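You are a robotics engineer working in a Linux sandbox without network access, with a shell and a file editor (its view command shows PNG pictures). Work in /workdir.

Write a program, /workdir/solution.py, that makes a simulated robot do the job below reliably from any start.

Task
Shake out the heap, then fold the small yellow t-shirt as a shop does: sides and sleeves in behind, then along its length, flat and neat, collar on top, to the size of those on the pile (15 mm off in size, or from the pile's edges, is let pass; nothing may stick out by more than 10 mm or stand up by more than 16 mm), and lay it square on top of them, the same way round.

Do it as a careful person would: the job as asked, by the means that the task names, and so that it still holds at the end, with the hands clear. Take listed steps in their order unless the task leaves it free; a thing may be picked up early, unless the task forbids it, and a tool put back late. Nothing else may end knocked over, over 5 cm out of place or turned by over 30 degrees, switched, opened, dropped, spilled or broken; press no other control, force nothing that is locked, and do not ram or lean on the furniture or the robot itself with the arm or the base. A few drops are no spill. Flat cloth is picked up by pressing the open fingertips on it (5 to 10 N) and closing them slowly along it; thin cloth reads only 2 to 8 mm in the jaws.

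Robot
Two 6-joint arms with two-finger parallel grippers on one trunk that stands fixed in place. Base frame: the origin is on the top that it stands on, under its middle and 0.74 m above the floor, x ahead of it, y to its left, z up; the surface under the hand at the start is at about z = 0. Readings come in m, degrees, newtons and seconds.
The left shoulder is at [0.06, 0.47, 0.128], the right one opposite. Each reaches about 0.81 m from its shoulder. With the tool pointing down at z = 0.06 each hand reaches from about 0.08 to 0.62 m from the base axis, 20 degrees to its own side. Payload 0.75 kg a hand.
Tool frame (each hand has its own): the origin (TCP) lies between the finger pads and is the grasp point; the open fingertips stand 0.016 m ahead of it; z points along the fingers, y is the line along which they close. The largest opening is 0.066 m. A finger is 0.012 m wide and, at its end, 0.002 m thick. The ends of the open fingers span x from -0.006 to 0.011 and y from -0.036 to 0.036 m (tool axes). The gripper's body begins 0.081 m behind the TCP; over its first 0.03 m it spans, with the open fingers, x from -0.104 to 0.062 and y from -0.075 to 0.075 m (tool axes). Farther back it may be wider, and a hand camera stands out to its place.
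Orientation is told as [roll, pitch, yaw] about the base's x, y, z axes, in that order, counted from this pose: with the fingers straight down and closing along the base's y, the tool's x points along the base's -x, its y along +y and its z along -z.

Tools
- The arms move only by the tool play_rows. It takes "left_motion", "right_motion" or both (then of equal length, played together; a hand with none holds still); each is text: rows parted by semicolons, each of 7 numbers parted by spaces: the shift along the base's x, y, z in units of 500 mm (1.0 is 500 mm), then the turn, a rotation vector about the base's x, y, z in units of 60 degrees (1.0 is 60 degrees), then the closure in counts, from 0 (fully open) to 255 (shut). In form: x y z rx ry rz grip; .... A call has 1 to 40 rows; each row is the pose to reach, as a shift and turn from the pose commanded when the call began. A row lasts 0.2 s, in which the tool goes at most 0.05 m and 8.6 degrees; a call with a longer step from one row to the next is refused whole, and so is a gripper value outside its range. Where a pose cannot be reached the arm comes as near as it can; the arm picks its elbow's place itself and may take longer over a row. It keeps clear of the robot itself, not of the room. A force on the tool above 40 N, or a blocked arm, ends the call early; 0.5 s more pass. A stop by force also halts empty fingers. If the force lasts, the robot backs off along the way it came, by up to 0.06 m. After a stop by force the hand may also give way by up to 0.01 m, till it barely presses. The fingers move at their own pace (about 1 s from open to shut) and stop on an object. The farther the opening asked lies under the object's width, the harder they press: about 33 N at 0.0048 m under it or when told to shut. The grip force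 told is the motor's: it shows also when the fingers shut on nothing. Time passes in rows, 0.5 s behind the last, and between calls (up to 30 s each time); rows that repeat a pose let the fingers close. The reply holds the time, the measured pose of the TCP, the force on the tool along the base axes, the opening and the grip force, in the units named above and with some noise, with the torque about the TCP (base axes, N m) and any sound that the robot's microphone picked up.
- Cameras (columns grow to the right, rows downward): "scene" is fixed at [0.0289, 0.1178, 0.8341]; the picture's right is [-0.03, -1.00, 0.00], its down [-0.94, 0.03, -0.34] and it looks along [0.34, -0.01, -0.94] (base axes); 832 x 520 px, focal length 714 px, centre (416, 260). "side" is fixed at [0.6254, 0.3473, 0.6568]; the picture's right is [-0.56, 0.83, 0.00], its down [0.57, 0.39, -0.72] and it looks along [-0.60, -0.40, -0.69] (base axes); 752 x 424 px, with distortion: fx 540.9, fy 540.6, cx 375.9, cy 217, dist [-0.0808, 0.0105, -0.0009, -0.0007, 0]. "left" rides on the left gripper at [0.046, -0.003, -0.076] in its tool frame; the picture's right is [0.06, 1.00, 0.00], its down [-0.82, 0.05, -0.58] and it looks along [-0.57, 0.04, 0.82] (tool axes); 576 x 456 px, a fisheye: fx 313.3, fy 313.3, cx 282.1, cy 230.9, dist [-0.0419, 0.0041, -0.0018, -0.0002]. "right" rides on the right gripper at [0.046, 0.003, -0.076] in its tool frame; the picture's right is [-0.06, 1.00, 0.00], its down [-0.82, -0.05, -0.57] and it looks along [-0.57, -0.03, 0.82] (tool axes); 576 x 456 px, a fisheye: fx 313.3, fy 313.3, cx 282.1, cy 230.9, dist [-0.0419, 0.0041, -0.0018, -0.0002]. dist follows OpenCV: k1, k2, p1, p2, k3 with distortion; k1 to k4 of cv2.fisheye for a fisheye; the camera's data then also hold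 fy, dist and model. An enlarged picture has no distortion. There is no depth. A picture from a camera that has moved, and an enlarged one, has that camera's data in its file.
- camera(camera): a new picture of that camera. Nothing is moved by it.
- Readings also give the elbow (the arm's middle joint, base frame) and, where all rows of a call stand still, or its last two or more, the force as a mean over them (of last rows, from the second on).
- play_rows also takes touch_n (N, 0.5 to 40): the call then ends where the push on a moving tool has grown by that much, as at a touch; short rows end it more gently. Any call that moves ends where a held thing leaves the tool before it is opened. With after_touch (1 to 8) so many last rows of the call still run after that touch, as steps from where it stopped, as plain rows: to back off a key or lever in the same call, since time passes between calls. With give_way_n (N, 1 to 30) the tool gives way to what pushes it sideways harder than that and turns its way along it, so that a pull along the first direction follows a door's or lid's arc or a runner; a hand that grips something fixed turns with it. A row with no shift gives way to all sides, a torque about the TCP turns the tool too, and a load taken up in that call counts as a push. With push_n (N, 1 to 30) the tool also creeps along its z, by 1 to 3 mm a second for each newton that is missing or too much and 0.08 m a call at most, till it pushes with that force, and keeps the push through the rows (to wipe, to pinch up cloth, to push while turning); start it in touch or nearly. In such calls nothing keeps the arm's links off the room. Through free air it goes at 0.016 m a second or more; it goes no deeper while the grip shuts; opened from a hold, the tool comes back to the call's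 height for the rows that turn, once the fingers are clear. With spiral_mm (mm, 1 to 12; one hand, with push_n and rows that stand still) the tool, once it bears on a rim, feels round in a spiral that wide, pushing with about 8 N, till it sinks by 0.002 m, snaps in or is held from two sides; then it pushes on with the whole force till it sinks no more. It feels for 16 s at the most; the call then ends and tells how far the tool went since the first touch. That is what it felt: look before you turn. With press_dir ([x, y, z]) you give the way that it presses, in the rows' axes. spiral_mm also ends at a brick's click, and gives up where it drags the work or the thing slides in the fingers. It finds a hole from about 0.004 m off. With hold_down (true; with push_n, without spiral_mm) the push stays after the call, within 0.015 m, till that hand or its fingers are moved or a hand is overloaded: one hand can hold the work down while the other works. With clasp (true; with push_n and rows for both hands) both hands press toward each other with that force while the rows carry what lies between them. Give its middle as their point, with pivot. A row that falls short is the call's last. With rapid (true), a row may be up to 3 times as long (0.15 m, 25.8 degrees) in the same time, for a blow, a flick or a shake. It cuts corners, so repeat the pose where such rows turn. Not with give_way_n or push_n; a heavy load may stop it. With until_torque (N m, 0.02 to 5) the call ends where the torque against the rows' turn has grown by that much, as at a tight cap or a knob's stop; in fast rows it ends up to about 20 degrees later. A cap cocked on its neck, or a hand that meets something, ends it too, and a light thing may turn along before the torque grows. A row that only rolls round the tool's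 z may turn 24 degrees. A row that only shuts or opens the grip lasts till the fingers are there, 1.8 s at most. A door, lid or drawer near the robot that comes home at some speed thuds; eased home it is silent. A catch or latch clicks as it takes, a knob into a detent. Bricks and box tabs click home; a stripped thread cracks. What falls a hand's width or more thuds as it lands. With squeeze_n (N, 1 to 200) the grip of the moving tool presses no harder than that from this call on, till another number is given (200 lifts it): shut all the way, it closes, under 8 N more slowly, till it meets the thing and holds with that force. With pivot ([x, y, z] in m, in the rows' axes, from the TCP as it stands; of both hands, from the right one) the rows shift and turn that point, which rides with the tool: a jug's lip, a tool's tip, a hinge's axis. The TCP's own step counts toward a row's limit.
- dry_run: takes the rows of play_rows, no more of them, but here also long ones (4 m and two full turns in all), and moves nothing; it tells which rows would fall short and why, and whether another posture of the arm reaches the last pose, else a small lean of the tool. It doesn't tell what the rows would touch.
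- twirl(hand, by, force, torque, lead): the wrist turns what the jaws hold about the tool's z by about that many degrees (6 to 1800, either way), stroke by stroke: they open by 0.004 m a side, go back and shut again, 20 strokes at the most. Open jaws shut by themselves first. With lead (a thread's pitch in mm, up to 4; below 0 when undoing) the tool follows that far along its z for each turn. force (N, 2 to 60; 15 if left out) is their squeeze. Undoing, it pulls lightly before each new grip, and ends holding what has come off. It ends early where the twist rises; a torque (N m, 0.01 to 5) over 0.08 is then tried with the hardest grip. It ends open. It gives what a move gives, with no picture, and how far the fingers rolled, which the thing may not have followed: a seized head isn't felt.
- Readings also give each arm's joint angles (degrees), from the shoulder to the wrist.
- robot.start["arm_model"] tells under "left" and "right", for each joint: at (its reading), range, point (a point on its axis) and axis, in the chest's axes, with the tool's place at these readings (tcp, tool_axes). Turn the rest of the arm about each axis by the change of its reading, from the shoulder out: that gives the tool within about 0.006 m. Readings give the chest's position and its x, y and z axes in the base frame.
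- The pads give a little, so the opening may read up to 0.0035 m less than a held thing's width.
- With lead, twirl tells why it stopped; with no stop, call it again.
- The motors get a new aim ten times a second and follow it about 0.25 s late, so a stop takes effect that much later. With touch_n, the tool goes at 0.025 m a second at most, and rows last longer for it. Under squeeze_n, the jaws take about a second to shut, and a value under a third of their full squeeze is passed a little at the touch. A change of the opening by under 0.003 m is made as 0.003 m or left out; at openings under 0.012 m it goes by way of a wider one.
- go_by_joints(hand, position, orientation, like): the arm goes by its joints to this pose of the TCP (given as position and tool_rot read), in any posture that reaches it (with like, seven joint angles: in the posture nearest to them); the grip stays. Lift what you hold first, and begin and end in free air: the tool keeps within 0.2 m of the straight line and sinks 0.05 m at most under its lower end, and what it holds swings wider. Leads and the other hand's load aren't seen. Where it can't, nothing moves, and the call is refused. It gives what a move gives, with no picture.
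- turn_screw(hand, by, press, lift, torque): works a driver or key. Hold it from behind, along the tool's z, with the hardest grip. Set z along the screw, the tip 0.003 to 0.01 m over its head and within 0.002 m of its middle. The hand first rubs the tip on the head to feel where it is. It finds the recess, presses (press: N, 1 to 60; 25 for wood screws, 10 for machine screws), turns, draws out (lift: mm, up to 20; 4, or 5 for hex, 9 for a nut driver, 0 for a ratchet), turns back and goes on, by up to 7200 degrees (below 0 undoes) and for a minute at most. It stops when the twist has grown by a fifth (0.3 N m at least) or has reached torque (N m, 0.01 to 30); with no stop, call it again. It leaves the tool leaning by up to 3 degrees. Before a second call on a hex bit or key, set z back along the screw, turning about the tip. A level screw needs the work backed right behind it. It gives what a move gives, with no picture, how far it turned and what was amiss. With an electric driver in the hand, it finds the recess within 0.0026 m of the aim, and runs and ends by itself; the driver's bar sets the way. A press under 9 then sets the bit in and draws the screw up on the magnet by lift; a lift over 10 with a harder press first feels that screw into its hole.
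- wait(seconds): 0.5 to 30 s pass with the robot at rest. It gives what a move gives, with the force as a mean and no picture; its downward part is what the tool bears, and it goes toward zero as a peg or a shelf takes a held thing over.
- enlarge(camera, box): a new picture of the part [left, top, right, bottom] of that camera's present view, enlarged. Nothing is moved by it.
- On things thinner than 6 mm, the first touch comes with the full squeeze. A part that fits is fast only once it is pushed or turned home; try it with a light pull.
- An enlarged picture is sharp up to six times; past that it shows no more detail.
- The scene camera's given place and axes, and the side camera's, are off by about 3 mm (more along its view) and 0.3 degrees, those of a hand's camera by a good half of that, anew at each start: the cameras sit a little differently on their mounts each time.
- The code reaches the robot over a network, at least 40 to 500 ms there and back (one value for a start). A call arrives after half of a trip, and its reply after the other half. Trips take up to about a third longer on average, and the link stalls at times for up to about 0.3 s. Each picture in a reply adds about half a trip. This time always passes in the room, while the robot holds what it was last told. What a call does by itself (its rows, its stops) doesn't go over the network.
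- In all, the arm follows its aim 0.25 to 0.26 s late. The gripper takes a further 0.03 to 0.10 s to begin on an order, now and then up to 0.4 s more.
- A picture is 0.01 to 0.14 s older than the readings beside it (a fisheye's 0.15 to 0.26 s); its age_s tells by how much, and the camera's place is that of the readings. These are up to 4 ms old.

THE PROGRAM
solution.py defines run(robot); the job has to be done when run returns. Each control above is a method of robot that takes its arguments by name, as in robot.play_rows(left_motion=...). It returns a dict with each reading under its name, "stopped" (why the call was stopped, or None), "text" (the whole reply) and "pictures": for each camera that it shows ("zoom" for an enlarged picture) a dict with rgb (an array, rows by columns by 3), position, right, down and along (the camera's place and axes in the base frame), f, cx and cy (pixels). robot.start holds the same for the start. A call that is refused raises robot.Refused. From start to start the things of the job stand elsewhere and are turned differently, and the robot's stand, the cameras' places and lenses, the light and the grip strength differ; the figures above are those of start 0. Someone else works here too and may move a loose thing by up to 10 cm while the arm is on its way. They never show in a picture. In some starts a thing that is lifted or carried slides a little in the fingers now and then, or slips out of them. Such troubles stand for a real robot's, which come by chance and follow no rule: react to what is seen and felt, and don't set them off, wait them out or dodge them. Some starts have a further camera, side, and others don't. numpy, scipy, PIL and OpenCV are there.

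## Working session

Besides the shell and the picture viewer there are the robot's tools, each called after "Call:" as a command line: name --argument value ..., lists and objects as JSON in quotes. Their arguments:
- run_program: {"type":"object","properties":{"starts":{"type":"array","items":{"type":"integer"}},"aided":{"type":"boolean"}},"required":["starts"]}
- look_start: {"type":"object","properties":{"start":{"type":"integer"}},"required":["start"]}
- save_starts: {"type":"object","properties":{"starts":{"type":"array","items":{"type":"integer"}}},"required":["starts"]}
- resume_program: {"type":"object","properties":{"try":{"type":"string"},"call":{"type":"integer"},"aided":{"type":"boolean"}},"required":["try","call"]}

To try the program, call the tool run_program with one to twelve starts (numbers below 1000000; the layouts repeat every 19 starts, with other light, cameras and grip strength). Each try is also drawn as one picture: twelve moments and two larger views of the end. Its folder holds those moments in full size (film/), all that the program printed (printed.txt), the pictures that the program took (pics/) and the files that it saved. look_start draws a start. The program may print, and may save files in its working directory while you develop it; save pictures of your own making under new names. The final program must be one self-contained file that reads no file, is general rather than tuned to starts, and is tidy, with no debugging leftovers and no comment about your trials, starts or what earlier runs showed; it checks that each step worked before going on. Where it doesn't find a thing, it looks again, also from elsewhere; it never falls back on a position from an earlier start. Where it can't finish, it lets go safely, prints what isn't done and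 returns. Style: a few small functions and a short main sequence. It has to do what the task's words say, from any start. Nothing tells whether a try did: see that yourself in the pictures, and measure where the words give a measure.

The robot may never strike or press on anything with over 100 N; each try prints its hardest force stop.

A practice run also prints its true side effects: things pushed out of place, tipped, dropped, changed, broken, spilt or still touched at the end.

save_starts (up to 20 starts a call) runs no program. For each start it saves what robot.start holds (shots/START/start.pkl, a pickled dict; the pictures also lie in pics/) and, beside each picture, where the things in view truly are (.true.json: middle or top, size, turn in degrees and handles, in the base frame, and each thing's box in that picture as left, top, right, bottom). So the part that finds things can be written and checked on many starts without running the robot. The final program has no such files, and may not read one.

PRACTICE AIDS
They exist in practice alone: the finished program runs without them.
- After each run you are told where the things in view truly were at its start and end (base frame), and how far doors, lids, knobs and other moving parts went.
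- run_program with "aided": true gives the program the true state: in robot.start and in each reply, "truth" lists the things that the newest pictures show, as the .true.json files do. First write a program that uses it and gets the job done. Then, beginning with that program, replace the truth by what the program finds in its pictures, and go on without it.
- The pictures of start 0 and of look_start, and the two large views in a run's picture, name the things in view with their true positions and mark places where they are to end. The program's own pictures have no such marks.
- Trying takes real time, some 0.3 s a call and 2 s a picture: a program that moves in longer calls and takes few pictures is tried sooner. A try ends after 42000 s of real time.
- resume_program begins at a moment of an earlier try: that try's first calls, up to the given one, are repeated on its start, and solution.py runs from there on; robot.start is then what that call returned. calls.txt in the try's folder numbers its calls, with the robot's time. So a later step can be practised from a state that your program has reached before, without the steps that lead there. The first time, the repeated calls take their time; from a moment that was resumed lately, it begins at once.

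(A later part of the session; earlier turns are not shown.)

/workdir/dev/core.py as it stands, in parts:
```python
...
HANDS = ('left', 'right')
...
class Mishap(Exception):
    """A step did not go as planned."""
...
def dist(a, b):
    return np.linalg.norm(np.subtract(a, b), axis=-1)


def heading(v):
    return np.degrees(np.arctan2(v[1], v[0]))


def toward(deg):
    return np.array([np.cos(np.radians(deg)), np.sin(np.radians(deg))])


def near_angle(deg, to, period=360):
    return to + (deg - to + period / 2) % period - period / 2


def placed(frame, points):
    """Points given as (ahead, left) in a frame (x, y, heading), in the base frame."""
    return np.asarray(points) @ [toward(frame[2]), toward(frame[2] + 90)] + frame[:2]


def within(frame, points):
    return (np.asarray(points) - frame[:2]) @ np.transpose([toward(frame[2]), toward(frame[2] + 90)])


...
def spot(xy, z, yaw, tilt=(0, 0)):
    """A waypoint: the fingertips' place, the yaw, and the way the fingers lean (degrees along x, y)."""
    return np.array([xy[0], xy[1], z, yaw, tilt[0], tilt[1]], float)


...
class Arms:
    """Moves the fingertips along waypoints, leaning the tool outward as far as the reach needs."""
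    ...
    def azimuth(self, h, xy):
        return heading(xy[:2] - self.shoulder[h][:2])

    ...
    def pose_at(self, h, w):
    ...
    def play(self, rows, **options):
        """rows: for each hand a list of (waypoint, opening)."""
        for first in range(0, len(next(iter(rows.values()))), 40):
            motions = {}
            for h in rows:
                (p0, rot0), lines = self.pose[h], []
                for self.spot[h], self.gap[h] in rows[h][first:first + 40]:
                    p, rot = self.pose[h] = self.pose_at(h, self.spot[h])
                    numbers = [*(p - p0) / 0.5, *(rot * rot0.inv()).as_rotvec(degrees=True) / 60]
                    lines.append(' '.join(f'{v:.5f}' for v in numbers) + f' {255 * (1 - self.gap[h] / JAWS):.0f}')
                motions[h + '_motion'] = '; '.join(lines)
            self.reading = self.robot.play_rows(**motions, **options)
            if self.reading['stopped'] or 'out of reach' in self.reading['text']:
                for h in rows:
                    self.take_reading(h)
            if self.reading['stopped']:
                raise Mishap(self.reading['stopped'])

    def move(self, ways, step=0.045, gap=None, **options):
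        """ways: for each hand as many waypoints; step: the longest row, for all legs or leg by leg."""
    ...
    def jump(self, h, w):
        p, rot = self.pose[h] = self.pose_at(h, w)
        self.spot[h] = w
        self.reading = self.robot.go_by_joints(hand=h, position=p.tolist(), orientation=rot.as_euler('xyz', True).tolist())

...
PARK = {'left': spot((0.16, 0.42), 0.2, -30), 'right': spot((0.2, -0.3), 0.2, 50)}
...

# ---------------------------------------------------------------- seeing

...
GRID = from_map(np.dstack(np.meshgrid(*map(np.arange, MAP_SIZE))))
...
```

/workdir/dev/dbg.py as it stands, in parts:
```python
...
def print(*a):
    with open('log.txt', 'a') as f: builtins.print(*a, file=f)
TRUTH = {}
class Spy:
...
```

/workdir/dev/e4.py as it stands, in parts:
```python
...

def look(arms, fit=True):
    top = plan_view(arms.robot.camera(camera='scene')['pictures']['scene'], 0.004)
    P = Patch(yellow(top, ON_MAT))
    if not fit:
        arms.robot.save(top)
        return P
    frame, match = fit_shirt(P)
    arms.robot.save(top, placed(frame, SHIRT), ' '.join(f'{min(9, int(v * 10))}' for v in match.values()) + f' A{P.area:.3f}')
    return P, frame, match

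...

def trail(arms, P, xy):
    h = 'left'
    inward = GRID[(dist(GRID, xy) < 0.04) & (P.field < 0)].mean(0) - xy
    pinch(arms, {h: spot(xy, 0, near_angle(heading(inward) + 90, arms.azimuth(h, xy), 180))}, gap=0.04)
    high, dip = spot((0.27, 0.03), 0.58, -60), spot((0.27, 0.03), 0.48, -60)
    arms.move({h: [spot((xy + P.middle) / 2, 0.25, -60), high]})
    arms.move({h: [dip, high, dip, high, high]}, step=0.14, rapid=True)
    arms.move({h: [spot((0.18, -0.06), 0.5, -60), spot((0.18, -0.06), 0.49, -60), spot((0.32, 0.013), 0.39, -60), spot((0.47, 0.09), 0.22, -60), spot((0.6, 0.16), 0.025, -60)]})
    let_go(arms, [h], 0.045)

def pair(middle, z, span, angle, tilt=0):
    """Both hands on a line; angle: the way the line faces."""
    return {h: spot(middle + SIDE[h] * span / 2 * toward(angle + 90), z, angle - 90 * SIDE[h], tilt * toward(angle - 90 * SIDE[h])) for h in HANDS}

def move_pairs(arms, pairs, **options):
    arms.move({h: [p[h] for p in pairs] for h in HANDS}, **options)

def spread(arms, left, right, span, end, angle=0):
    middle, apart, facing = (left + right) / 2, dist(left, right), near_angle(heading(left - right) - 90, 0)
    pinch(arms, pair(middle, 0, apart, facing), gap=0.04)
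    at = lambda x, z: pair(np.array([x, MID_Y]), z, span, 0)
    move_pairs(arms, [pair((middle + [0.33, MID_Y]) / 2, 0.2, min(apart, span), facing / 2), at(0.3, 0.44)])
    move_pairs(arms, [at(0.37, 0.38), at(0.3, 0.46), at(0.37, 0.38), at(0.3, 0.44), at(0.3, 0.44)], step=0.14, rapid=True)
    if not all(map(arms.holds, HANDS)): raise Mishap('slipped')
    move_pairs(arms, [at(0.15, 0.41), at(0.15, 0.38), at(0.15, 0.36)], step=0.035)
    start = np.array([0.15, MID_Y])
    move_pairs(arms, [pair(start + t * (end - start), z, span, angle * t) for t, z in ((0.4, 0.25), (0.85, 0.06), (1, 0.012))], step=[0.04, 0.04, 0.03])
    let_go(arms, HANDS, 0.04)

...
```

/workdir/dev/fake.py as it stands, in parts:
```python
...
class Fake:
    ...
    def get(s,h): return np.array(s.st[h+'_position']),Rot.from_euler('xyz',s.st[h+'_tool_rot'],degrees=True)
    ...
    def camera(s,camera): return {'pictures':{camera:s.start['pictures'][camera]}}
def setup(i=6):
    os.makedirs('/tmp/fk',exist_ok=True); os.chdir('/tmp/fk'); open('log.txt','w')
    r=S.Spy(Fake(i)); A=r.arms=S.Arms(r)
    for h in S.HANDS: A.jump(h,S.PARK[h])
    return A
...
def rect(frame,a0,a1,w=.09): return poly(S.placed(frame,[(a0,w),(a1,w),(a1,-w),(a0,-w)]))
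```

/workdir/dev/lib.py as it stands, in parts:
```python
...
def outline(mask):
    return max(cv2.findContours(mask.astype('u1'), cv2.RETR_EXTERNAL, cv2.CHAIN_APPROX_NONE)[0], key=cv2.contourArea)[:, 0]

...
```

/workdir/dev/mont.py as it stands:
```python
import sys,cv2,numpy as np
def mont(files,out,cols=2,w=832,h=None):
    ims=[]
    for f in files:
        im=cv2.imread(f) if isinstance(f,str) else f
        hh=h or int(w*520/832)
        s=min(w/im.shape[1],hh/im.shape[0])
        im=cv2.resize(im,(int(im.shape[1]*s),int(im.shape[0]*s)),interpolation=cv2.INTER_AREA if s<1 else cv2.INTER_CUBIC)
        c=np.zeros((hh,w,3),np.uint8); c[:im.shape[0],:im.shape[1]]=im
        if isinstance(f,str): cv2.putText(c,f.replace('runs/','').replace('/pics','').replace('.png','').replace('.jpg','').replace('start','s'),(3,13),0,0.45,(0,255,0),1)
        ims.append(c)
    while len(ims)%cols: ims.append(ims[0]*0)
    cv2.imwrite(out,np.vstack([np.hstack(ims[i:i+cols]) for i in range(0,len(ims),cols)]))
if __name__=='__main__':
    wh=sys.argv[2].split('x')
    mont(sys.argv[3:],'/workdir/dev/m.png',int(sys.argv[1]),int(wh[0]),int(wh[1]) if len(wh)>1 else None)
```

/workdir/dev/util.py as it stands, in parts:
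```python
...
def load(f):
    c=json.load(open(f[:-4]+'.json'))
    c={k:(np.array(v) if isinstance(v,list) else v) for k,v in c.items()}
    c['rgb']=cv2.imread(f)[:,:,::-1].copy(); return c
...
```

View /workdir/dev/m.png

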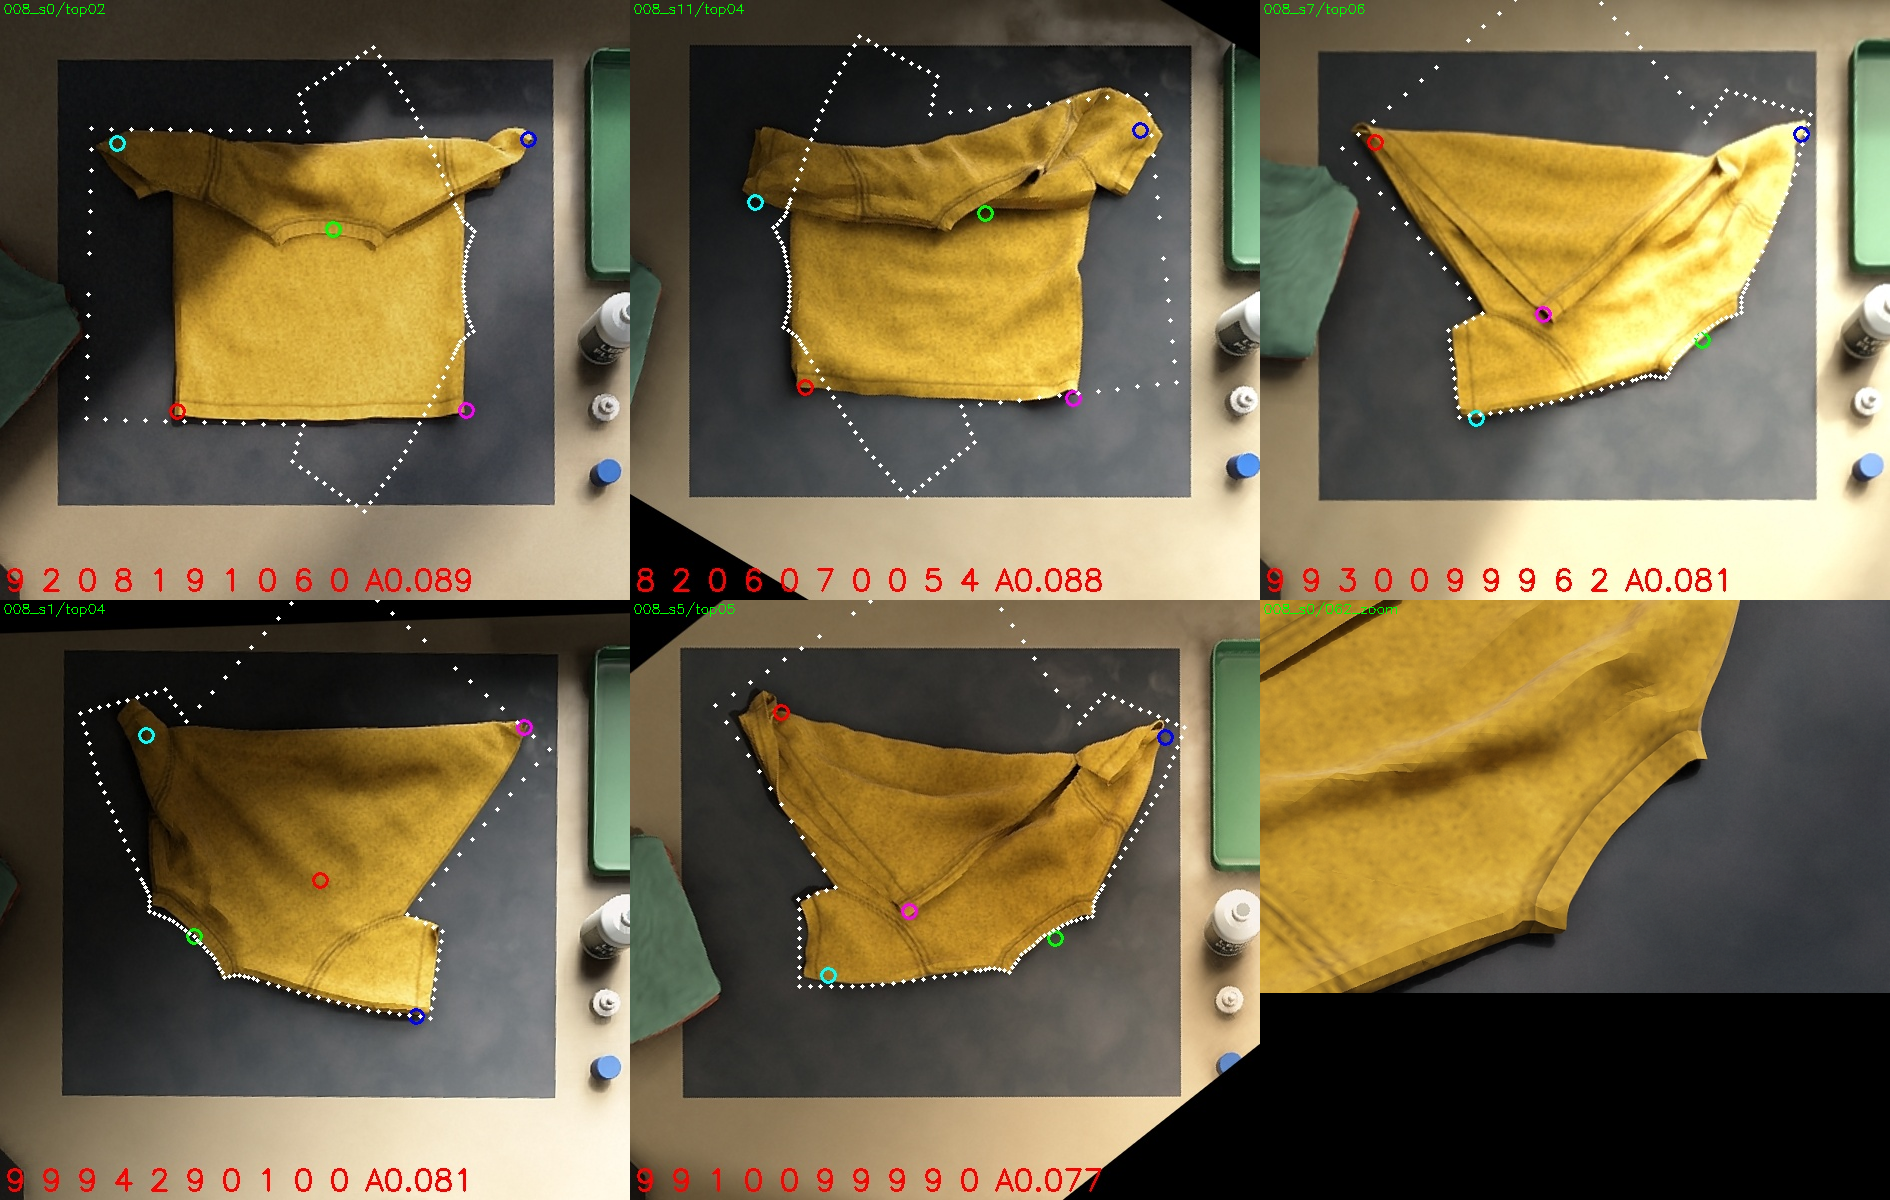

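```bash
cd /workdir
grep -h "top02" runs/008_start{0,2,7}/log.txt; sed -n 22,28p runs/008_start0/calls.txt | cut -c1-150; python - <<'E'
import pickle
for i in range(19):
    s=pickle.load(open(f'/workdir/shots/{i}/start.pkl','rb'))['pictures']; print(i,s['side']['position'].round(2) if 'side' in s else None,end='; ')
E
python - <<'E'
import re
s=open('/workdir/dev/core.py').read()
a=s.index("PARK = "); b=s.index("# ---------------------------------------------------------------- seeing")
s=s[:a]+'''PARK = {'left': spot((0.2, 0.36), 0.2, -40), 'right': spot((0.2, -0.3), 0.2, 50)}


def raised(w, z):
    return spot(w, z, w[3], w[4:])


def park(arms, hands=HANDS):
    arms.move({h: [raised(arms.spot[h], max(0.12, arms.spot[h][2])), PARK[h]] for h in hands})
    for h in hands:
        arms.jump(h, PARK[h])


def level(arms, h, w):
    """The waypoint, leant and if need be turned so that both fingertips meet the table together."""
    def uneven(choice):
        return abs(arms.pose_at(h, choice)[1].apply([0, 1, 0])[2])
    swing = near_angle(arms.azimuth(h, w), w[3], 180) - w[3]
    choices = [spot(w, w[2], yaw, w[4:] + lean * toward(yaw)) for yaw in w[3] + swing * np.linspace(0, 1, 7)
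               for lean in sorted(range(-35, 36, 5), key=abs)]
    return next((c for c in choices if uneven(c) < 0.06), w)


def pinch(arms, spots, gap=0.04, force=6):
    """Press the open fingertips on the cloth and shut them."""
    spots = {h: level(arms, h, raised(w, 0.003)) for h, w in spots.items()}
    arms.move({h: [raised(w, 0.12), raised(w, 0.03), w] for h, w in spots.items()}, step=[0.048, 0.045, 0.015], gap=gap)
    for _ in range(3):
        arms.play({h: [(w, arms.gap[h])] * 2 + [(w, 0)] for h, w in spots.items()}, push_n=force)
        if not arms.reading['stopped']:
            break
    if not all(map(arms.holds, spots)):
        raise Mishap('the fingers caught no cloth')


'''+s[b:]
s=s.replace('''        for first in range(0, len(next(iter(rows.values()))), 40):
            motions = {}''','''        empty = all(self.gap[h] for h in rows) or 'push_n' in options
        for first in range(0, len(next(iter(rows.values()))), 40):
            motions = {}''').replace('''            if self.reading['stopped']:
                raise''','''            if self.reading['stopped'] and not (empty and 'left the tool' in self.reading['stopped']):
                raise''')
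open('/workdir/dev/core.py','w').write(s)
E
python - <<'E'
s=open('/workdir/dev/e4.py').read()
head=s[s.index('def look'):s.index('def trail')]+s[s.index('def pair'):s.index('def spread')]
open('/workdir/dev/e5.py','w').write('\n'+head+'''
def snap(arms, *cams):
    for c in cams:
        try: arms.robot.camera(camera=c)
        except arms.robot.Refused: pass

def smooth_out(arms, gap=0.05):
    arms.play({h: [(arms.spot[h], gap)] for h in HANDS})
    park(arms)

def lift_hem(arms, P, height):
    left, right = (P.outline[np.argmax(P.outline @ [-1, s])] + [0.024, -s * 0.018] for s in (1, -1))
    span = dist(left, right)
    pinch(arms, pair((left + right) / 2, 0, span, heading(left - right) - 90), gap=0.034)
    end, angle = np.array([0.2, -0.005]), 18
    at = lambda s, z: pair(end + s * toward(angle), z, span + 0.004, angle)
    move_pairs(arms, [pair(np.array([0.36, 0.07]), 0.2, span, 5), at(0.31, height), at(0.31, height)], step=0.04)
    snap(arms, 'scene', 'side')
    move_pairs(arms, [at(0.19, 0.21), at(0.05, 0.055), at(0, 0.006)], step=[0.04, 0.04, 0.025])
    smooth_out(arms)

def on_line(frame, s):
    a, b = placed(frame, [(-0.052, s * 0.088), (-0.362, s * 0.088)])
    return (a + b) / 2, dist(a, b), near_angle(heading(a - b) - 90, 0, 180)

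def put_down(arms, hands, way, gap=0.02):
    arms.play({h: [(arms.spot[h], gap)] for h in hands})
    arms.move({h: [arms.spot[h] + spot(0.035 * way, 0.008, 0)] for h in hands}, step=0.015)
    park(arms, hands)

def first_side(arms, frame):
    middle, span, facing = on_line(frame, 1)
    pinch(arms, pair(middle, 0, span, facing), gap=0.034)
    at = lambda x, z, t=0: {h: w + spot((0, 0), 0, 0, (t, 0)) for h, w in pair(np.array([x, 0.045]), z, span + 0.006, 0).items()}
    move_pairs(arms, [pair(middle + [0.03, -0.05], 0.2, span + 0.006, facing * 0.8), pair(np.array([0.38, 0.05]), 0.35, span + 0.006, facing / 2), at(0.55, 0.34), at(0.56, 0.31)], step=0.04)
    snap(arms, 'scene', 'side')
    move_pairs(arms, [at(0.43, 0.19), at(0.33, 0.05, 25), at(0.275, 0.008, 35)], step=[0.04, 0.04, 0.02])
    snap(arms, 'side')
    put_down(arms, HANDS, np.array([-1, 0]))

def second_side(arms, P):
    pts = GRID[P.field < 0]
    y0, y1 = pts[:, 1].min(), pts[:, 1].max()
    edge = P.outline[(P.outline[:, 0] < pts[:, 0].min() + 0.05) & (abs(P.outline[:, 1] - (y0 + y1) / 2) < 0.13)]
    k = np.polyfit(edge[:, 1], edge[:, 0], 1)
    frame = np.array([np.polyval(k, 0), 0, -np.degrees(np.arctan(k[0]))])
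    q = within(frame, pts); q = q[abs(q[:, 0] - 0.178) < 0.003, 1]
    middle, span = placed(frame, (0.178, (q.min() + q.max()) / 2)), np.ptp(q) - 0.048
    print('   second', frame, middle, span)
    way = toward(frame[2])
    pinch(arms, pair(middle, 0, span, frame[2]), gap=0.034)
    at = lambda s, z, t=0: {h: w + spot((0, 0), 0, 0, -t * way) for h, w in pair(middle - s * way, z, span + 0.006, frame[2]).items()}
    move_pairs(arms, [at(0.06, 0.07), at(0.14, 0.135), at(0.145, 0.135)], step=0.025)
    snap(arms, 'scene', 'side')
    move_pairs(arms, [at(0.06, 0.045, 10), at(0.015, 0.008, 15)], step=0.02)
    snap(arms, 'side')
    put_down(arms, HANDS, way)
    return frame[2] + 90

def onto_pile(arms, P, angle):
    h = 'left'
    t = TRUTH['pile']
    pile = np.array([*t['centre'][:2], t['yaw'] + 90])
    frame = np.array([*P.middle, angle])
    pts = within(frame, GRID[P.field < 0])
    print('   strip', np.round(np.ptp(pts, axis=0), 3))
    a = pts[:, 0].max() - 0.2
    mid = placed(frame, (a, pts[abs(pts[:, 0] - a) < 0.02, 1].mean()))
    pinch(arms, {h: spot(mid, 0, angle - 90)}, gap=0.05)
    w = arms.spot[h]
    arms.move({h: [w + spot(0.07 * toward(angle), 0.1, 0), w + spot(0.14 * toward(angle), 0.2, 0), w + spot(0.14 * toward(angle), 0.27, 0)]}, step=0.025)
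    snap(arms, 'scene', 'side')
    at = lambda a, z: spot(placed(pile, (a, 0)), 0.041 + z, pile[2] - 90)
    arms.move({h: [at(0.11, 0.22), at(0.11, 0.185)]}, step=0.03)
    snap(arms, 'scene')
    arms.move({h: [at(0.06, 0.155), at(0, 0.1), at(-0.05, 0.05), at(-0.08, 0.01)]}, step=0.02)
    arms.move({h: [arms.spot[h]]}, gap=0.03)
    arms.move({h: [at(-0.11, 0.025), at(-0.11, 0.1), spot(placed(pile, (-0.1, 0)), 0.22, pile[2])]}, step=[0.015, 0.04, 0.04])
    snap(arms, 'left')
    arms.jump(h, spot((0.14, 0.22), 0.23, -60))
    snap(arms, 'scene')
    print('   END', TRUTH)

def run(robot):
    robot = Spy(robot)
    arms = robot.arms = Arms(robot)
    for h in HANDS:
        arms.jump(h, PARK[h])
    try:
        lift_hem(arms, look(arms, False), {0: 0.31, 2: 0.39}.get(START, 0.35))
        P, frame, _ = look(arms)
        first_side(arms, frame)
        angle = second_side(arms, look(arms, False))
        onto_pile(arms, look(arms, False), angle)
    except Mishap as e:
        print('   MISHAP', e)
''')
E
cat dev/core.py dev/dbg.py dev/e5.py > solution.py
cat > /tmp/f.py <<'E'
import sys,time; sys.path.insert(0,'/workdir/dev')
from fake import *
A=setup(0); a=np.array
S.lift_hem(A,rect(a([.55,.075,0]),0,-.275,.145),.39)
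S.first_side(A,a([.543,.106,18]))
ang=S.second_side(A,rect(a([.255,.06,0]),0,.235,.19))
S.TRUTH['pile']={'centre':[.3,.45],'yaw':-100}
S.onto_pile(A,rect(a([.255,.06,0]),0,.18,.19),ang)
E
START=0 python /tmp/f.py; sed 's/ e\[[^]]*\] F\[[^]]*\]//g' /tmp/fk/log.txt | grep -E "\{|second|END"
```

```text
   top02 (call 24) 9 2 0 8 1 9 1 0 6 0 A0.089
   top02 (call 24) 8 3 0 6 2 8 1 0 6 0 A0.090
   top02 (call 24) 6 5 0 9 2 7 2 0 6 0 A0.092
22 80.6 s go_by_joints
23 81.4 s go_by_joints
24 81.5 s camera
25 85.0 s play_rows
26 92.2 s play_rows
27 96.2 s play_rows
28 97.7 s play_rows
0 [0.63 0.35 0.66]; 1 [-0.05 -0.4   0.57]; 2 [-0.25  0.43  0.56]; 3 [-0.3   0.42  0.56]; 4 [-0.21 -0.63  0.76]; 5 [0.52 0.39 0.72]; 6 [ 0.6  -0.12  0.73]; 7 [ 0.65 -0.29  0.52]; 8 [0.58 0.41 0.67]; 9 [0.61 0.32 0.67]; 10 [0.62 0.16 0.73]; 11 [ 0.69 -0.19  0.53]; 12 [ 0.57 -0.2   0.72]; 13 [0.6  0.47 0.65]; 14 [0.53 0.47 0.63]; 15 [0.58 0.53 0.6 ]; 16 [ 0.68 -0.17  0.62]; 17 [-0.23  0.49  0.52]; 18 [0.6 0.3 0.7];    second [ 2.56000000e-01  0.00000000e+00 -1.69470372e-14] [0.434 0.06 ] 0.332
#25 39.2s/0 second_side/pinch | l [434,226,3] w33.9 | r [434,-106,3] w33.9 
#26 40.5s/0 <module>/second_side/pinch | l [434,226,3] w3.0 | r [434,-106,3] w3.0 
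#27 43.2s/0 second_side/move_pairs | l [289,229,135] w3.0 | r [289,-109,135] w3.0 
#30 45.9s/0 second_side/move_pairs | l [419,229,8] w3.0 | r [419,-109,8] w3.0 
#32 46.8s/0 <module>/second_side/put_down | l [419,229,8] w19.9 | r [419,-109,8] w19.9 
#33 48.1s/0 second_side/put_down | l [454,229,16] w19.9 | r [454,-109,16] w19.9 
#35 51.8s/0 second_side/put_down/park/jump | l [200,360,200] w19.9 
#36 51.8s/0 second_side/put_down/park/jump | r [200,-300,200] w19.9 
   END {'pile': {'centre': [0.3, 0.45], 'yaw': -100}}
```

Call:
resume_program --try "008_start0" --call 24 --aided true

```text
start 0: the program ran to its end; ended at 180 s after 53 calls; force stops 0; side effects: none; picture: runs/009_start0/film.png
truly, at the start (base frame, m): small yellow t-shirt middle [0.334, 0.095, 0.023], its own corners (two of the hem, then the upper outer ends) [[0.269, 0.032, 0.002], [0.36, 0.019, 0.014], [0.426, 0.051, 0.01], [0.25, 0.163, 0.001]], the middle of its top edge [0.441, 0.124, 0.013], 24% lying open; lens fluid bottle middle [0.345, -0.217, 0.037], turned -90.0 degrees; white dropper nozzle middle [0.275, -0.217, 0.014], turned 90.0 degrees; blue dropper cap middle [0.21, -0.217, 0.01], turned 90.0 degrees; folded green t-shirt middle [0.339, 0.412, 0.03], turned -125.0 degrees; folded orange t-shirt middle [0.34, 0.416, 0.01], turned -128.0 degrees; green tray middle [0.515, -0.31, 0.011], turned -90.0 degrees; red cloth middle [0.301, -0.399, 0.017], its own corners [[0.217, -0.335, 0.01], [0.269, -0.381, 0.001], [0.283, -0.527, 0.001], [0.404, -0.385, 0.001]], 29% lying open
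truly, at the end (base frame, m): small yellow t-shirt middle [0.345, 0.402, 0.061], its own corners (two of the hem, then the upper outer ends) [[0.389, 0.415, 0.043], [0.374, 0.313, 0.042], [0.415, 0.389, 0.054], [0.436, 0.402, 0.043]], the middle of its top edge [0.407, 0.377, 0.085], 24% lying open; blue dropper cap middle [0.21, -0.217, 0.01], turned 90.0 degrees; white dropper nozzle middle [0.275, -0.217, 0.014], turned 90.0 degrees; red cloth middle [0.301, -0.399, 0.017], its own corners [[0.217, -0.335, 0.01], [0.269, -0.381, 0.001], [0.283, -0.527, 0.001], [0.404, -0.385, 0.001]], 29% lying open; lens fluid bottle middle [0.345, -0.217, 0.037], turned -90.0 degrees; folded green t-shirt middle [0.339, 0.412, 0.03], turned -125.0 degrees; folded orange t-shirt middle [0.34, 0.416, 0.01], turned -128.0 degrees; green tray middle [0.515, -0.31, 0.011], turned -90.0 degrees; nylon glide ring middle [0.12, -0.645, 0.006], turned 90.0 degrees
```

Call:
resume_program --try "008_start2" --call 24 --aided true

```text
start 2: the program ran to its end; ended at 164 s after 53 calls; force stops 0; side effects: none; picture: runs/010_start2/film.png
truly, at the start (base frame, m): small yellow t-shirt middle [0.345, 0.106, 0.023], its own corners (two of the hem, then the upper outer ends) [[0.421, 0.055, 0.002], [0.414, 0.147, 0.014], [0.37, 0.206, 0.01], [0.296, 0.01, 0.001]], the middle of its top edge [0.294, 0.205, 0.013], 24% lying open; folded green t-shirt middle [0.373, 0.451, 0.03], turned -103.0 degrees; lens fluid bottle middle [0.345, -0.217, 0.037], turned -90.0 degrees; folded orange t-shirt middle [0.377, 0.454, 0.01], turned -105.0 degrees; white dropper nozzle middle [0.275, -0.217, 0.014], turned 90.0 degrees; blue dropper cap middle [0.21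, -0.217, 0.01], turned 90.0 degrees; green tray middle [0.515, -0.31, 0.011], turned -90.0 degrees; red cloth middle [0.301, -0.399, 0.017], its own corners [[0.217, -0.335, 0.01], [0.269, -0.381, 0.001], [0.283, -0.527, 0.001], [0.403, -0.385, 0.001]], 29% lying open
truly, at the end (base frame, m): small yellow t-shirt middle [0.378, 0.436, 0.061], its own corners (two of the hem, then the upper outer ends) [[0.463, 0.445, 0.043], [0.407, 0.365, 0.042], [0.466, 0.372, 0.033], [0.436, 0.482, 0.061]], the middle of its top edge [0.451, 0.445, 0.075], 26% lying open; blue dropper cap middle [0.21, -0.217, 0.01], turned 90.0 degrees; white dropper nozzle middle [0.275, -0.217, 0.014], turned 90.0 degrees; red cloth middle [0.301, -0.399, 0.017], its own corners [[0.217, -0.335, 0.01], [0.269, -0.381, 0.001], [0.283, -0.527, 0.001], [0.403, -0.385, 0.001]], 29% lying open; lens fluid bottle middle [0.345, -0.217, 0.037], turned -90.0 degrees; green tray middle [0.515, -0.31, 0.011], turned -90.0 degrees; folded green t-shirt middle [0.373, 0.451, 0.03], turned -103.0 degrees; folded orange t-shirt middle [0.377, 0.454, 0.01], turned -105.0 degrees
```

```bash
cd /workdir; ls -d runs/009* runs/010*; ls -l --time-style=full-iso runs/009*/top0*.jpg runs/010*/top0*.jpg | cut -c35-; cat runs/009*/log.txt | grep -v jump | cut -c1-220; python dev/mont.py 4 480x457 runs/009*/top0*.jpg runs/010*/top0*.jpg
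```

```text
runs/009_start0
runs/010_start2
27-01-03 07:18:24.427455185 +0000 runs/009_start0/top00.jpg
27-01-03 07:20:44.509784206 +0000 runs/009_start0/top01.jpg
27-01-03 07:23:55.030000870 +0000 runs/009_start0/top02.jpg
27-01-03 07:26:15.477666938 +0000 runs/009_start0/top03.jpg
27-01-03 07:34:48.264909994 +0000 runs/010_start2/top00.jpg
27-01-03 07:37:20.123889702 +0000 runs/010_start2/top01.jpg
27-01-03 07:39:43.357031505 +0000 runs/010_start2/top02.jpg
27-01-03 07:42:05.041814490 +0000 runs/010_start2/top03.jpg
   truth [[0.268, 0.213, 0.002], [0.269, -0.076, 0.012], [0.54, -0.138, 0.007], [0.536, 0.273, 0.023]] neck [0.45, 0.057, 0.006] open 0.71 top 0.033
   top00 (call 3) 
#4 86.6s/582 lift_hem/pinch | l [289,198,3] e[-1,1,0] F[0,0,5] w33.8 | r [291,-54,3] e[-1,1,1] F[0,0,11] w34.1
#5 92.5s/639 lift_hem/pinch | l [289,198,3] e[-1,0,-1] F[1,1,10] w4.1 | r [291,-54,3] e[-1,1,1] F[-1,0,8] w4.2
#6 95.9s/663 lift_hem/move_pairs | l [455,213,310] e[3,-1,-18] F[-1,0,-3] w2.2 | r [534,-31,310] e[3,3,-26] F[9,9,4] w3.8
#9 99.9s/694 lift_hem/move_pairs | l [160,117,6] e[1,2,-1] F[1,-1,3] w2.2 | r [240,-127,6] e[6,1,-2] F[4,6,9] w3.8
#10 102.1s/710 lift_hem/smooth_out | l [160,117,6] e[0,2,-3] F[1,-2,5] w50.3 | r [240,-127,6] e[7,1,-2] F[2,1,5] w50.2
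#11 104.9s/716 smooth_out/park | l [200,360,200] e[-1,-1,-4] F[4,-3,2] w50.4 | r [200,-300,200] e[0,1,-4] F[3,4,1] w50.4
   truth [[0.13, 0.12, 0.002], [0.217, -0.156, 0.012], [0.518, -0.141, 0.01], [0.378, 0.243, 0.001]] neck [0.536, 0.089, 0.002] open 0.96 top 0.035
   top01 (call 14) 9 9 1 9 9 9 9 9 9 9 A0.117
#15 112.3s/729 first_side/pinch | l [467,168,3] e[1,-1,-1] F[0,-1,8] w33.4 | r [171,74,3] e[-1,1,2] F[-1,-1,8] w33.2
#16 118.3s/790 first_side/pinch | l [467,168,3] e[1,0,-1] F[-4,1,9] w4.9 | r [171,74,3] e[0,0,2] F[-1,-1,8] w3.7
#17 122.7s/836 first_side/move_pairs | l [560,203,310] e[0,-2,-4] F[1,1,3] w2.8 | r [560,-113,310] e[0,2,-3] F[2,1,3] w3.4
#20 126.7s/876 first_side/move_pairs | l [275,203,8] e[1,0,-1] F[1,-1,3] w2.8 | r [275,-113,8] e[0,0,0] F[-1,2,3] w3.4
#22 127.8s/887 first_side/put_down | l [275,203,8] e[0,0,-1] F[1,0,4] w19.8 | r [275,-113,8] e[3,0,1] F[1,-1,9] w19.1
#23 128.9s/897 first_side/put_down | l [240,203,16] e[1,3,-6] F[2,-5,-4] w19.8 | r [240,-113,16] e[2,0,-6] F[2,6,0] w20.0
#24 131.7s/907 put_down/park | l [200,360,200] e[1,2,-7] F[1,-1,-3] w19.8 | r [200,-300,200] e[1,2,-2] F[2,3,1] w20.3
   truth [[0.261, -0.138, 0.002], [0.482, -0.147, 0.012], [0.57, 0.142, 0.011], [0.345, 0.145, 0.001]] neck [0.36, 0.234, 0.002] open 0.8 top 0.024
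   top02 (call 27) 
   second [ 0.24274252  0.         -5.80415406] [0.42601504 0.042846  ] 0.3180779187953401
#28 136.5s/913 second_side/pinch | l [442,201,3] e[-1,1,0] F[1,-1,5] w33.8 | r [410,-115,3] e[0,-1,0] F[2,1,9] w34.4
#29 142.5s/991 second_side/pinch | l [442,201,3] e[1,0,-1] F[3,-3,9] w4.9 | r [410,-115,3] e[0,0,0] F[-3,-2,8] w4.0
#30 145.1s/1008 second_side/move_pairs | l [298,219,135] e[0,0,-7] F[6,-6,-1] w4.6 | r [265,-104,135] e[1,1,-14] F[5,7,-1] w3.6
#33 147.9s/1027 second_side/move_pairs | l [427,206,8] e[-6,4,-4] F[-7,3,2] w4.7 | r [395,-117,8] e[-5,-1,-3] F[-7,-7,7] w4.0
#35 148.9s/1037 second_side/put_down | l [427,206,8] e[-5,3,-4] F[-8,5,2] w19.6 | r [395,-117,8] e[-3,-1,-3] F[-1,-1,10] w19.0
#36 150.1s/1044 second_side/put_down | l [462,202,16] e[-4,2,-6] F[-9,5,0] w19.7 | r [430,-120,16] e[-3,-3,-9] F[-9,-7,0] w20.0
#37 152.9s/1047 put_down/park | l [200,360,200] e[1,-3,0] F[3,-2,1] w19.7 | r [200,-300,200] e[2,2,-2] F[4,3,2] w20.0
   truth [[0.273, -0.142, 0.002], [0.337, -0.135, 0.001], [0.369, 0.175, 0.002], [0.347, 0.141, 0.001]] neck [0.357, 0.235, 0.021] open 0.52 top 0.032
   top03 (call 40) 
   strip [0.4   0.184]
#41 157.9s/1055 onto_pile/pinch | l [337,53,3] e[0,0,1] F[2,-2,11] w49.8
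#42 161.0s/1082 onto_pile/pinch | l [337,53,3] e[1,1,1] F[-2,4,8] w3.7
#43 164.2s/1101 onto_pile | l [351,192,273] e[-3,-1,-8] F[-6,6,-5] w3.6
#46 168.4s/1126 onto_pile | l [429,349,226] e[2,-3,-10] F[8,-2,2] w3.4
#48 172.1s/1157 onto_pile | l [273,458,51] e[1,-1,-2] F[6,-1,3] w3.5
#49 173.7s/1174 onto_pile | l [273,458,51] e[1,-1,-1] F[0,0,1] w30.5
#50 177.7s/1190 onto_pile | l [257,469,220] e[-3,-1,-6] F[-4,-1,-3] w30.5
   END {'shirt': {'name': 'small yellow t-shirt', 'centre': [0.345, 0.402, 0.061], 'corners': [[0.24, 0.386, 0.069], [0.396, 0.309, 0.078], [0.452, 0.447, 0.052], [0.282, 0.486, 0.048]], 'top_z': 0.096, 'own_corners': [[
```

View /workdir/dev/m.png

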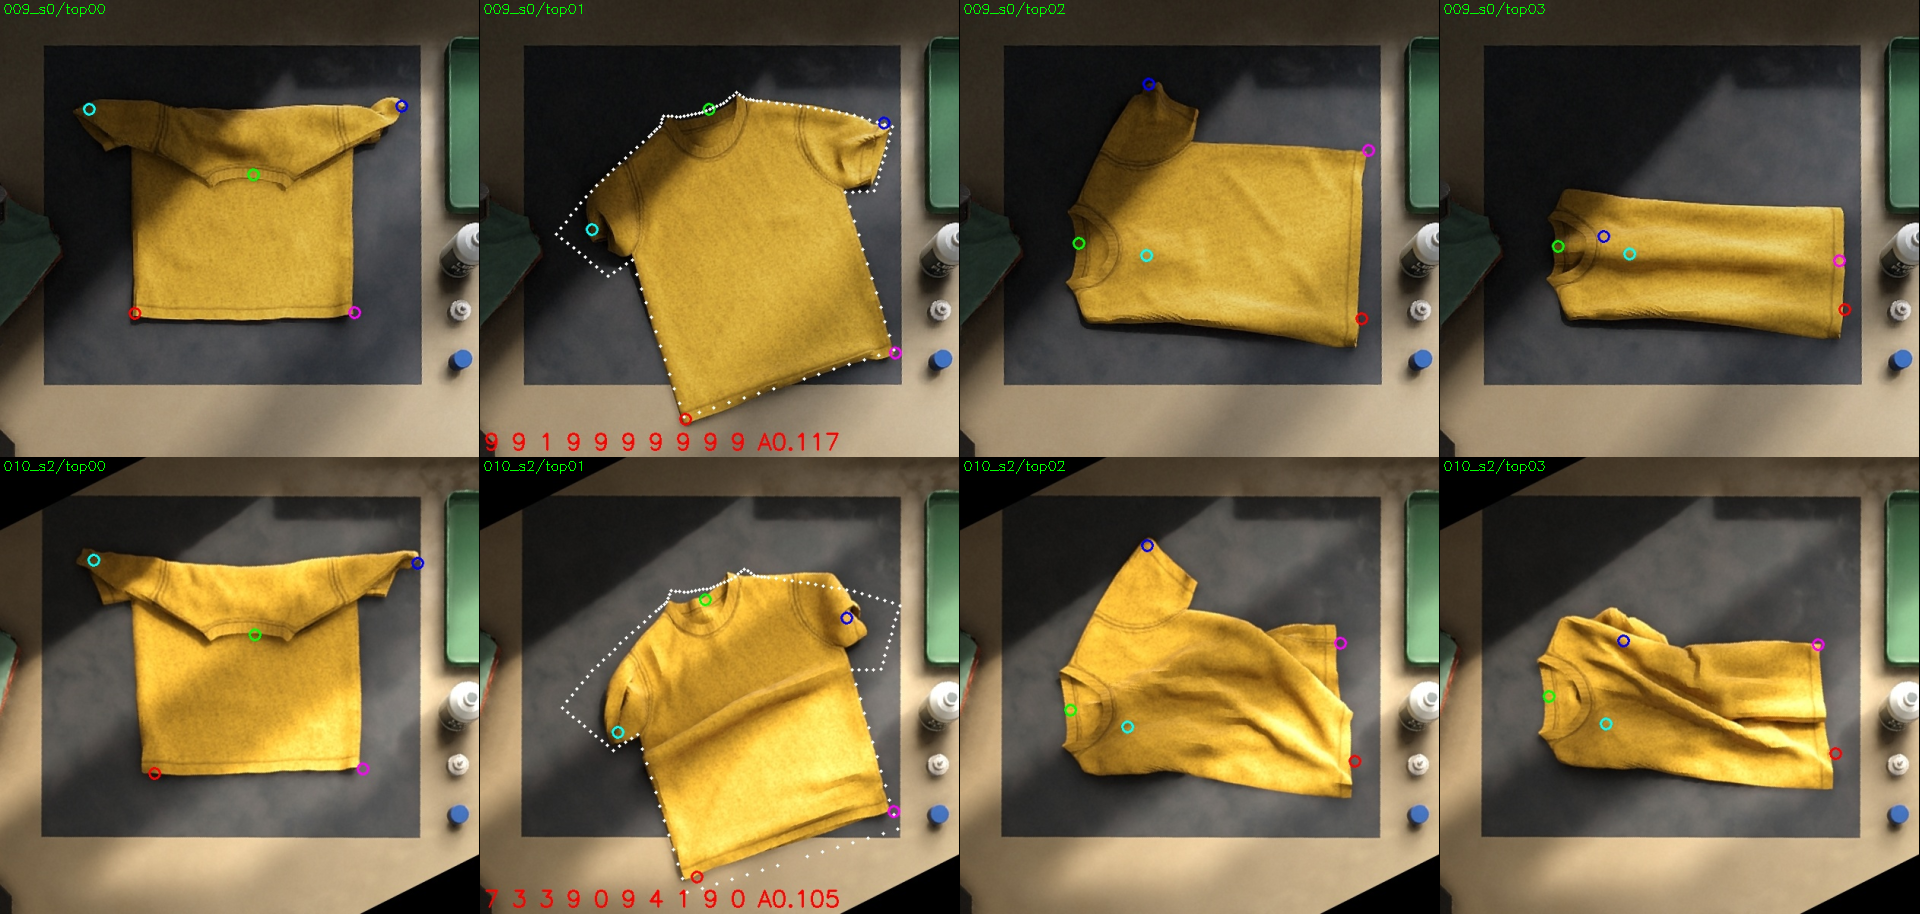

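```bash
cd /workdir
ls runs/009_start0/pics runs/010_start2/pics | tr '\n' ' '; grep -h END runs/009*/log.txt runs/010*/log.txt | cut -c1-420; python dev/mont.py 4 490x310 $(ls runs/009_start0/pics/*_side.png | tail -6) $(ls runs/009_start0/pics/*_scene.png | tail -2) $(ls runs/009_start0/pics/*_left.png | tail -1)  $(ls runs/010_start2/pics/*_side.png | tail -6 | sed -n '1p;2p;6p') $(ls runs/010_start2/pics/*_scene.png | tail -7 | sed -n '1p;6p;7p') $(ls runs/010_start2/pics/*_left.png | tail -1)
```

```text
runs/009_start0/pics: 035_scene.json 035_scene.png 038_scene.json 038_scene.png 043_scene.json 043_scene.png 044_side.json 044_side.png 051_scene.json 051_scene.png 057_scene.json 057_scene.png 058_side.json 058_side.png 060_side.json 060_side.png 067_scene.json 067_scene.png 072_scene.json 072_scene.png 073_side.json 073_side.png 075_side.json 075_side.png 082_scene.json 082_scene.png 087_scene.json 087_scene.png 088_side.json 088_side.png 090_scene.json 090_scene.png 095_left.json 095_left.png 097_scene.json 097_scene.png  runs/010_start2/pics: 035_scene.json 035_scene.png 038_scene.json 038_scene.png 043_scene.json 043_scene.png 044_side.json 044_side.png 051_scene.json 051_scene.png 057_scene.json 057_scene.png 058_side.json 058_side.png 060_side.json 060_side.png 067_scene.json 067_scene.png 072_scene.json 072_scene.png 073_side.json 073_side.png 075_side.json 075_side.png 082_scene.json 082_scene.png 087_scene.json 087_scene.png 088_side.json 088_side.png 090_scene.json 090_scene.png 095_left.json 095_left.png 097_scene.json 097_scene.png    END {'shirt': {'name': 'small yellow t-shirt', 'centre': [0.345, 0.402, 0.061], 'corners': [[0.24, 0.386, 0.069], [0.396, 0.309, 0.078], [0.452, 0.447, 0.052], [0.282, 0.486, 0.048]], 'top_z': 0.096, 'own_corners': [[0.389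, 0.415, 0.043], [0.374, 0.313, 0.042], [0.415, 0.389, 0.054], [0.436, 0.402, 0.043]], 'lies_open': 0.24, 'neck': [0.407, 0.377, 0.085]}, 'pile': {'name': 'folded green t-shirt', 'centre': [0.339
   END {'shirt': {'name': 'small yellow t-shirt', 'centre': [0.378, 0.436, 0.061], 'corners': [[0.294, 0.504, 0.055], [0.364, 0.337, 0.059], [0.459, 0.364, 0.043], [0.437, 0.537, 0.042]], 'top_z': 0.104, 'own_corners': [[0.463, 0.445, 0.043], [0.407, 0.365, 0.042], [0.466, 0.372, 0.033], [0.436, 0.482, 0.061]], 'lies_open': 0.26, 'neck': [0.451, 0.445, 0.075]}, 'pile': {'name': 'folded green t-shirt', 'centre': [0.37
```

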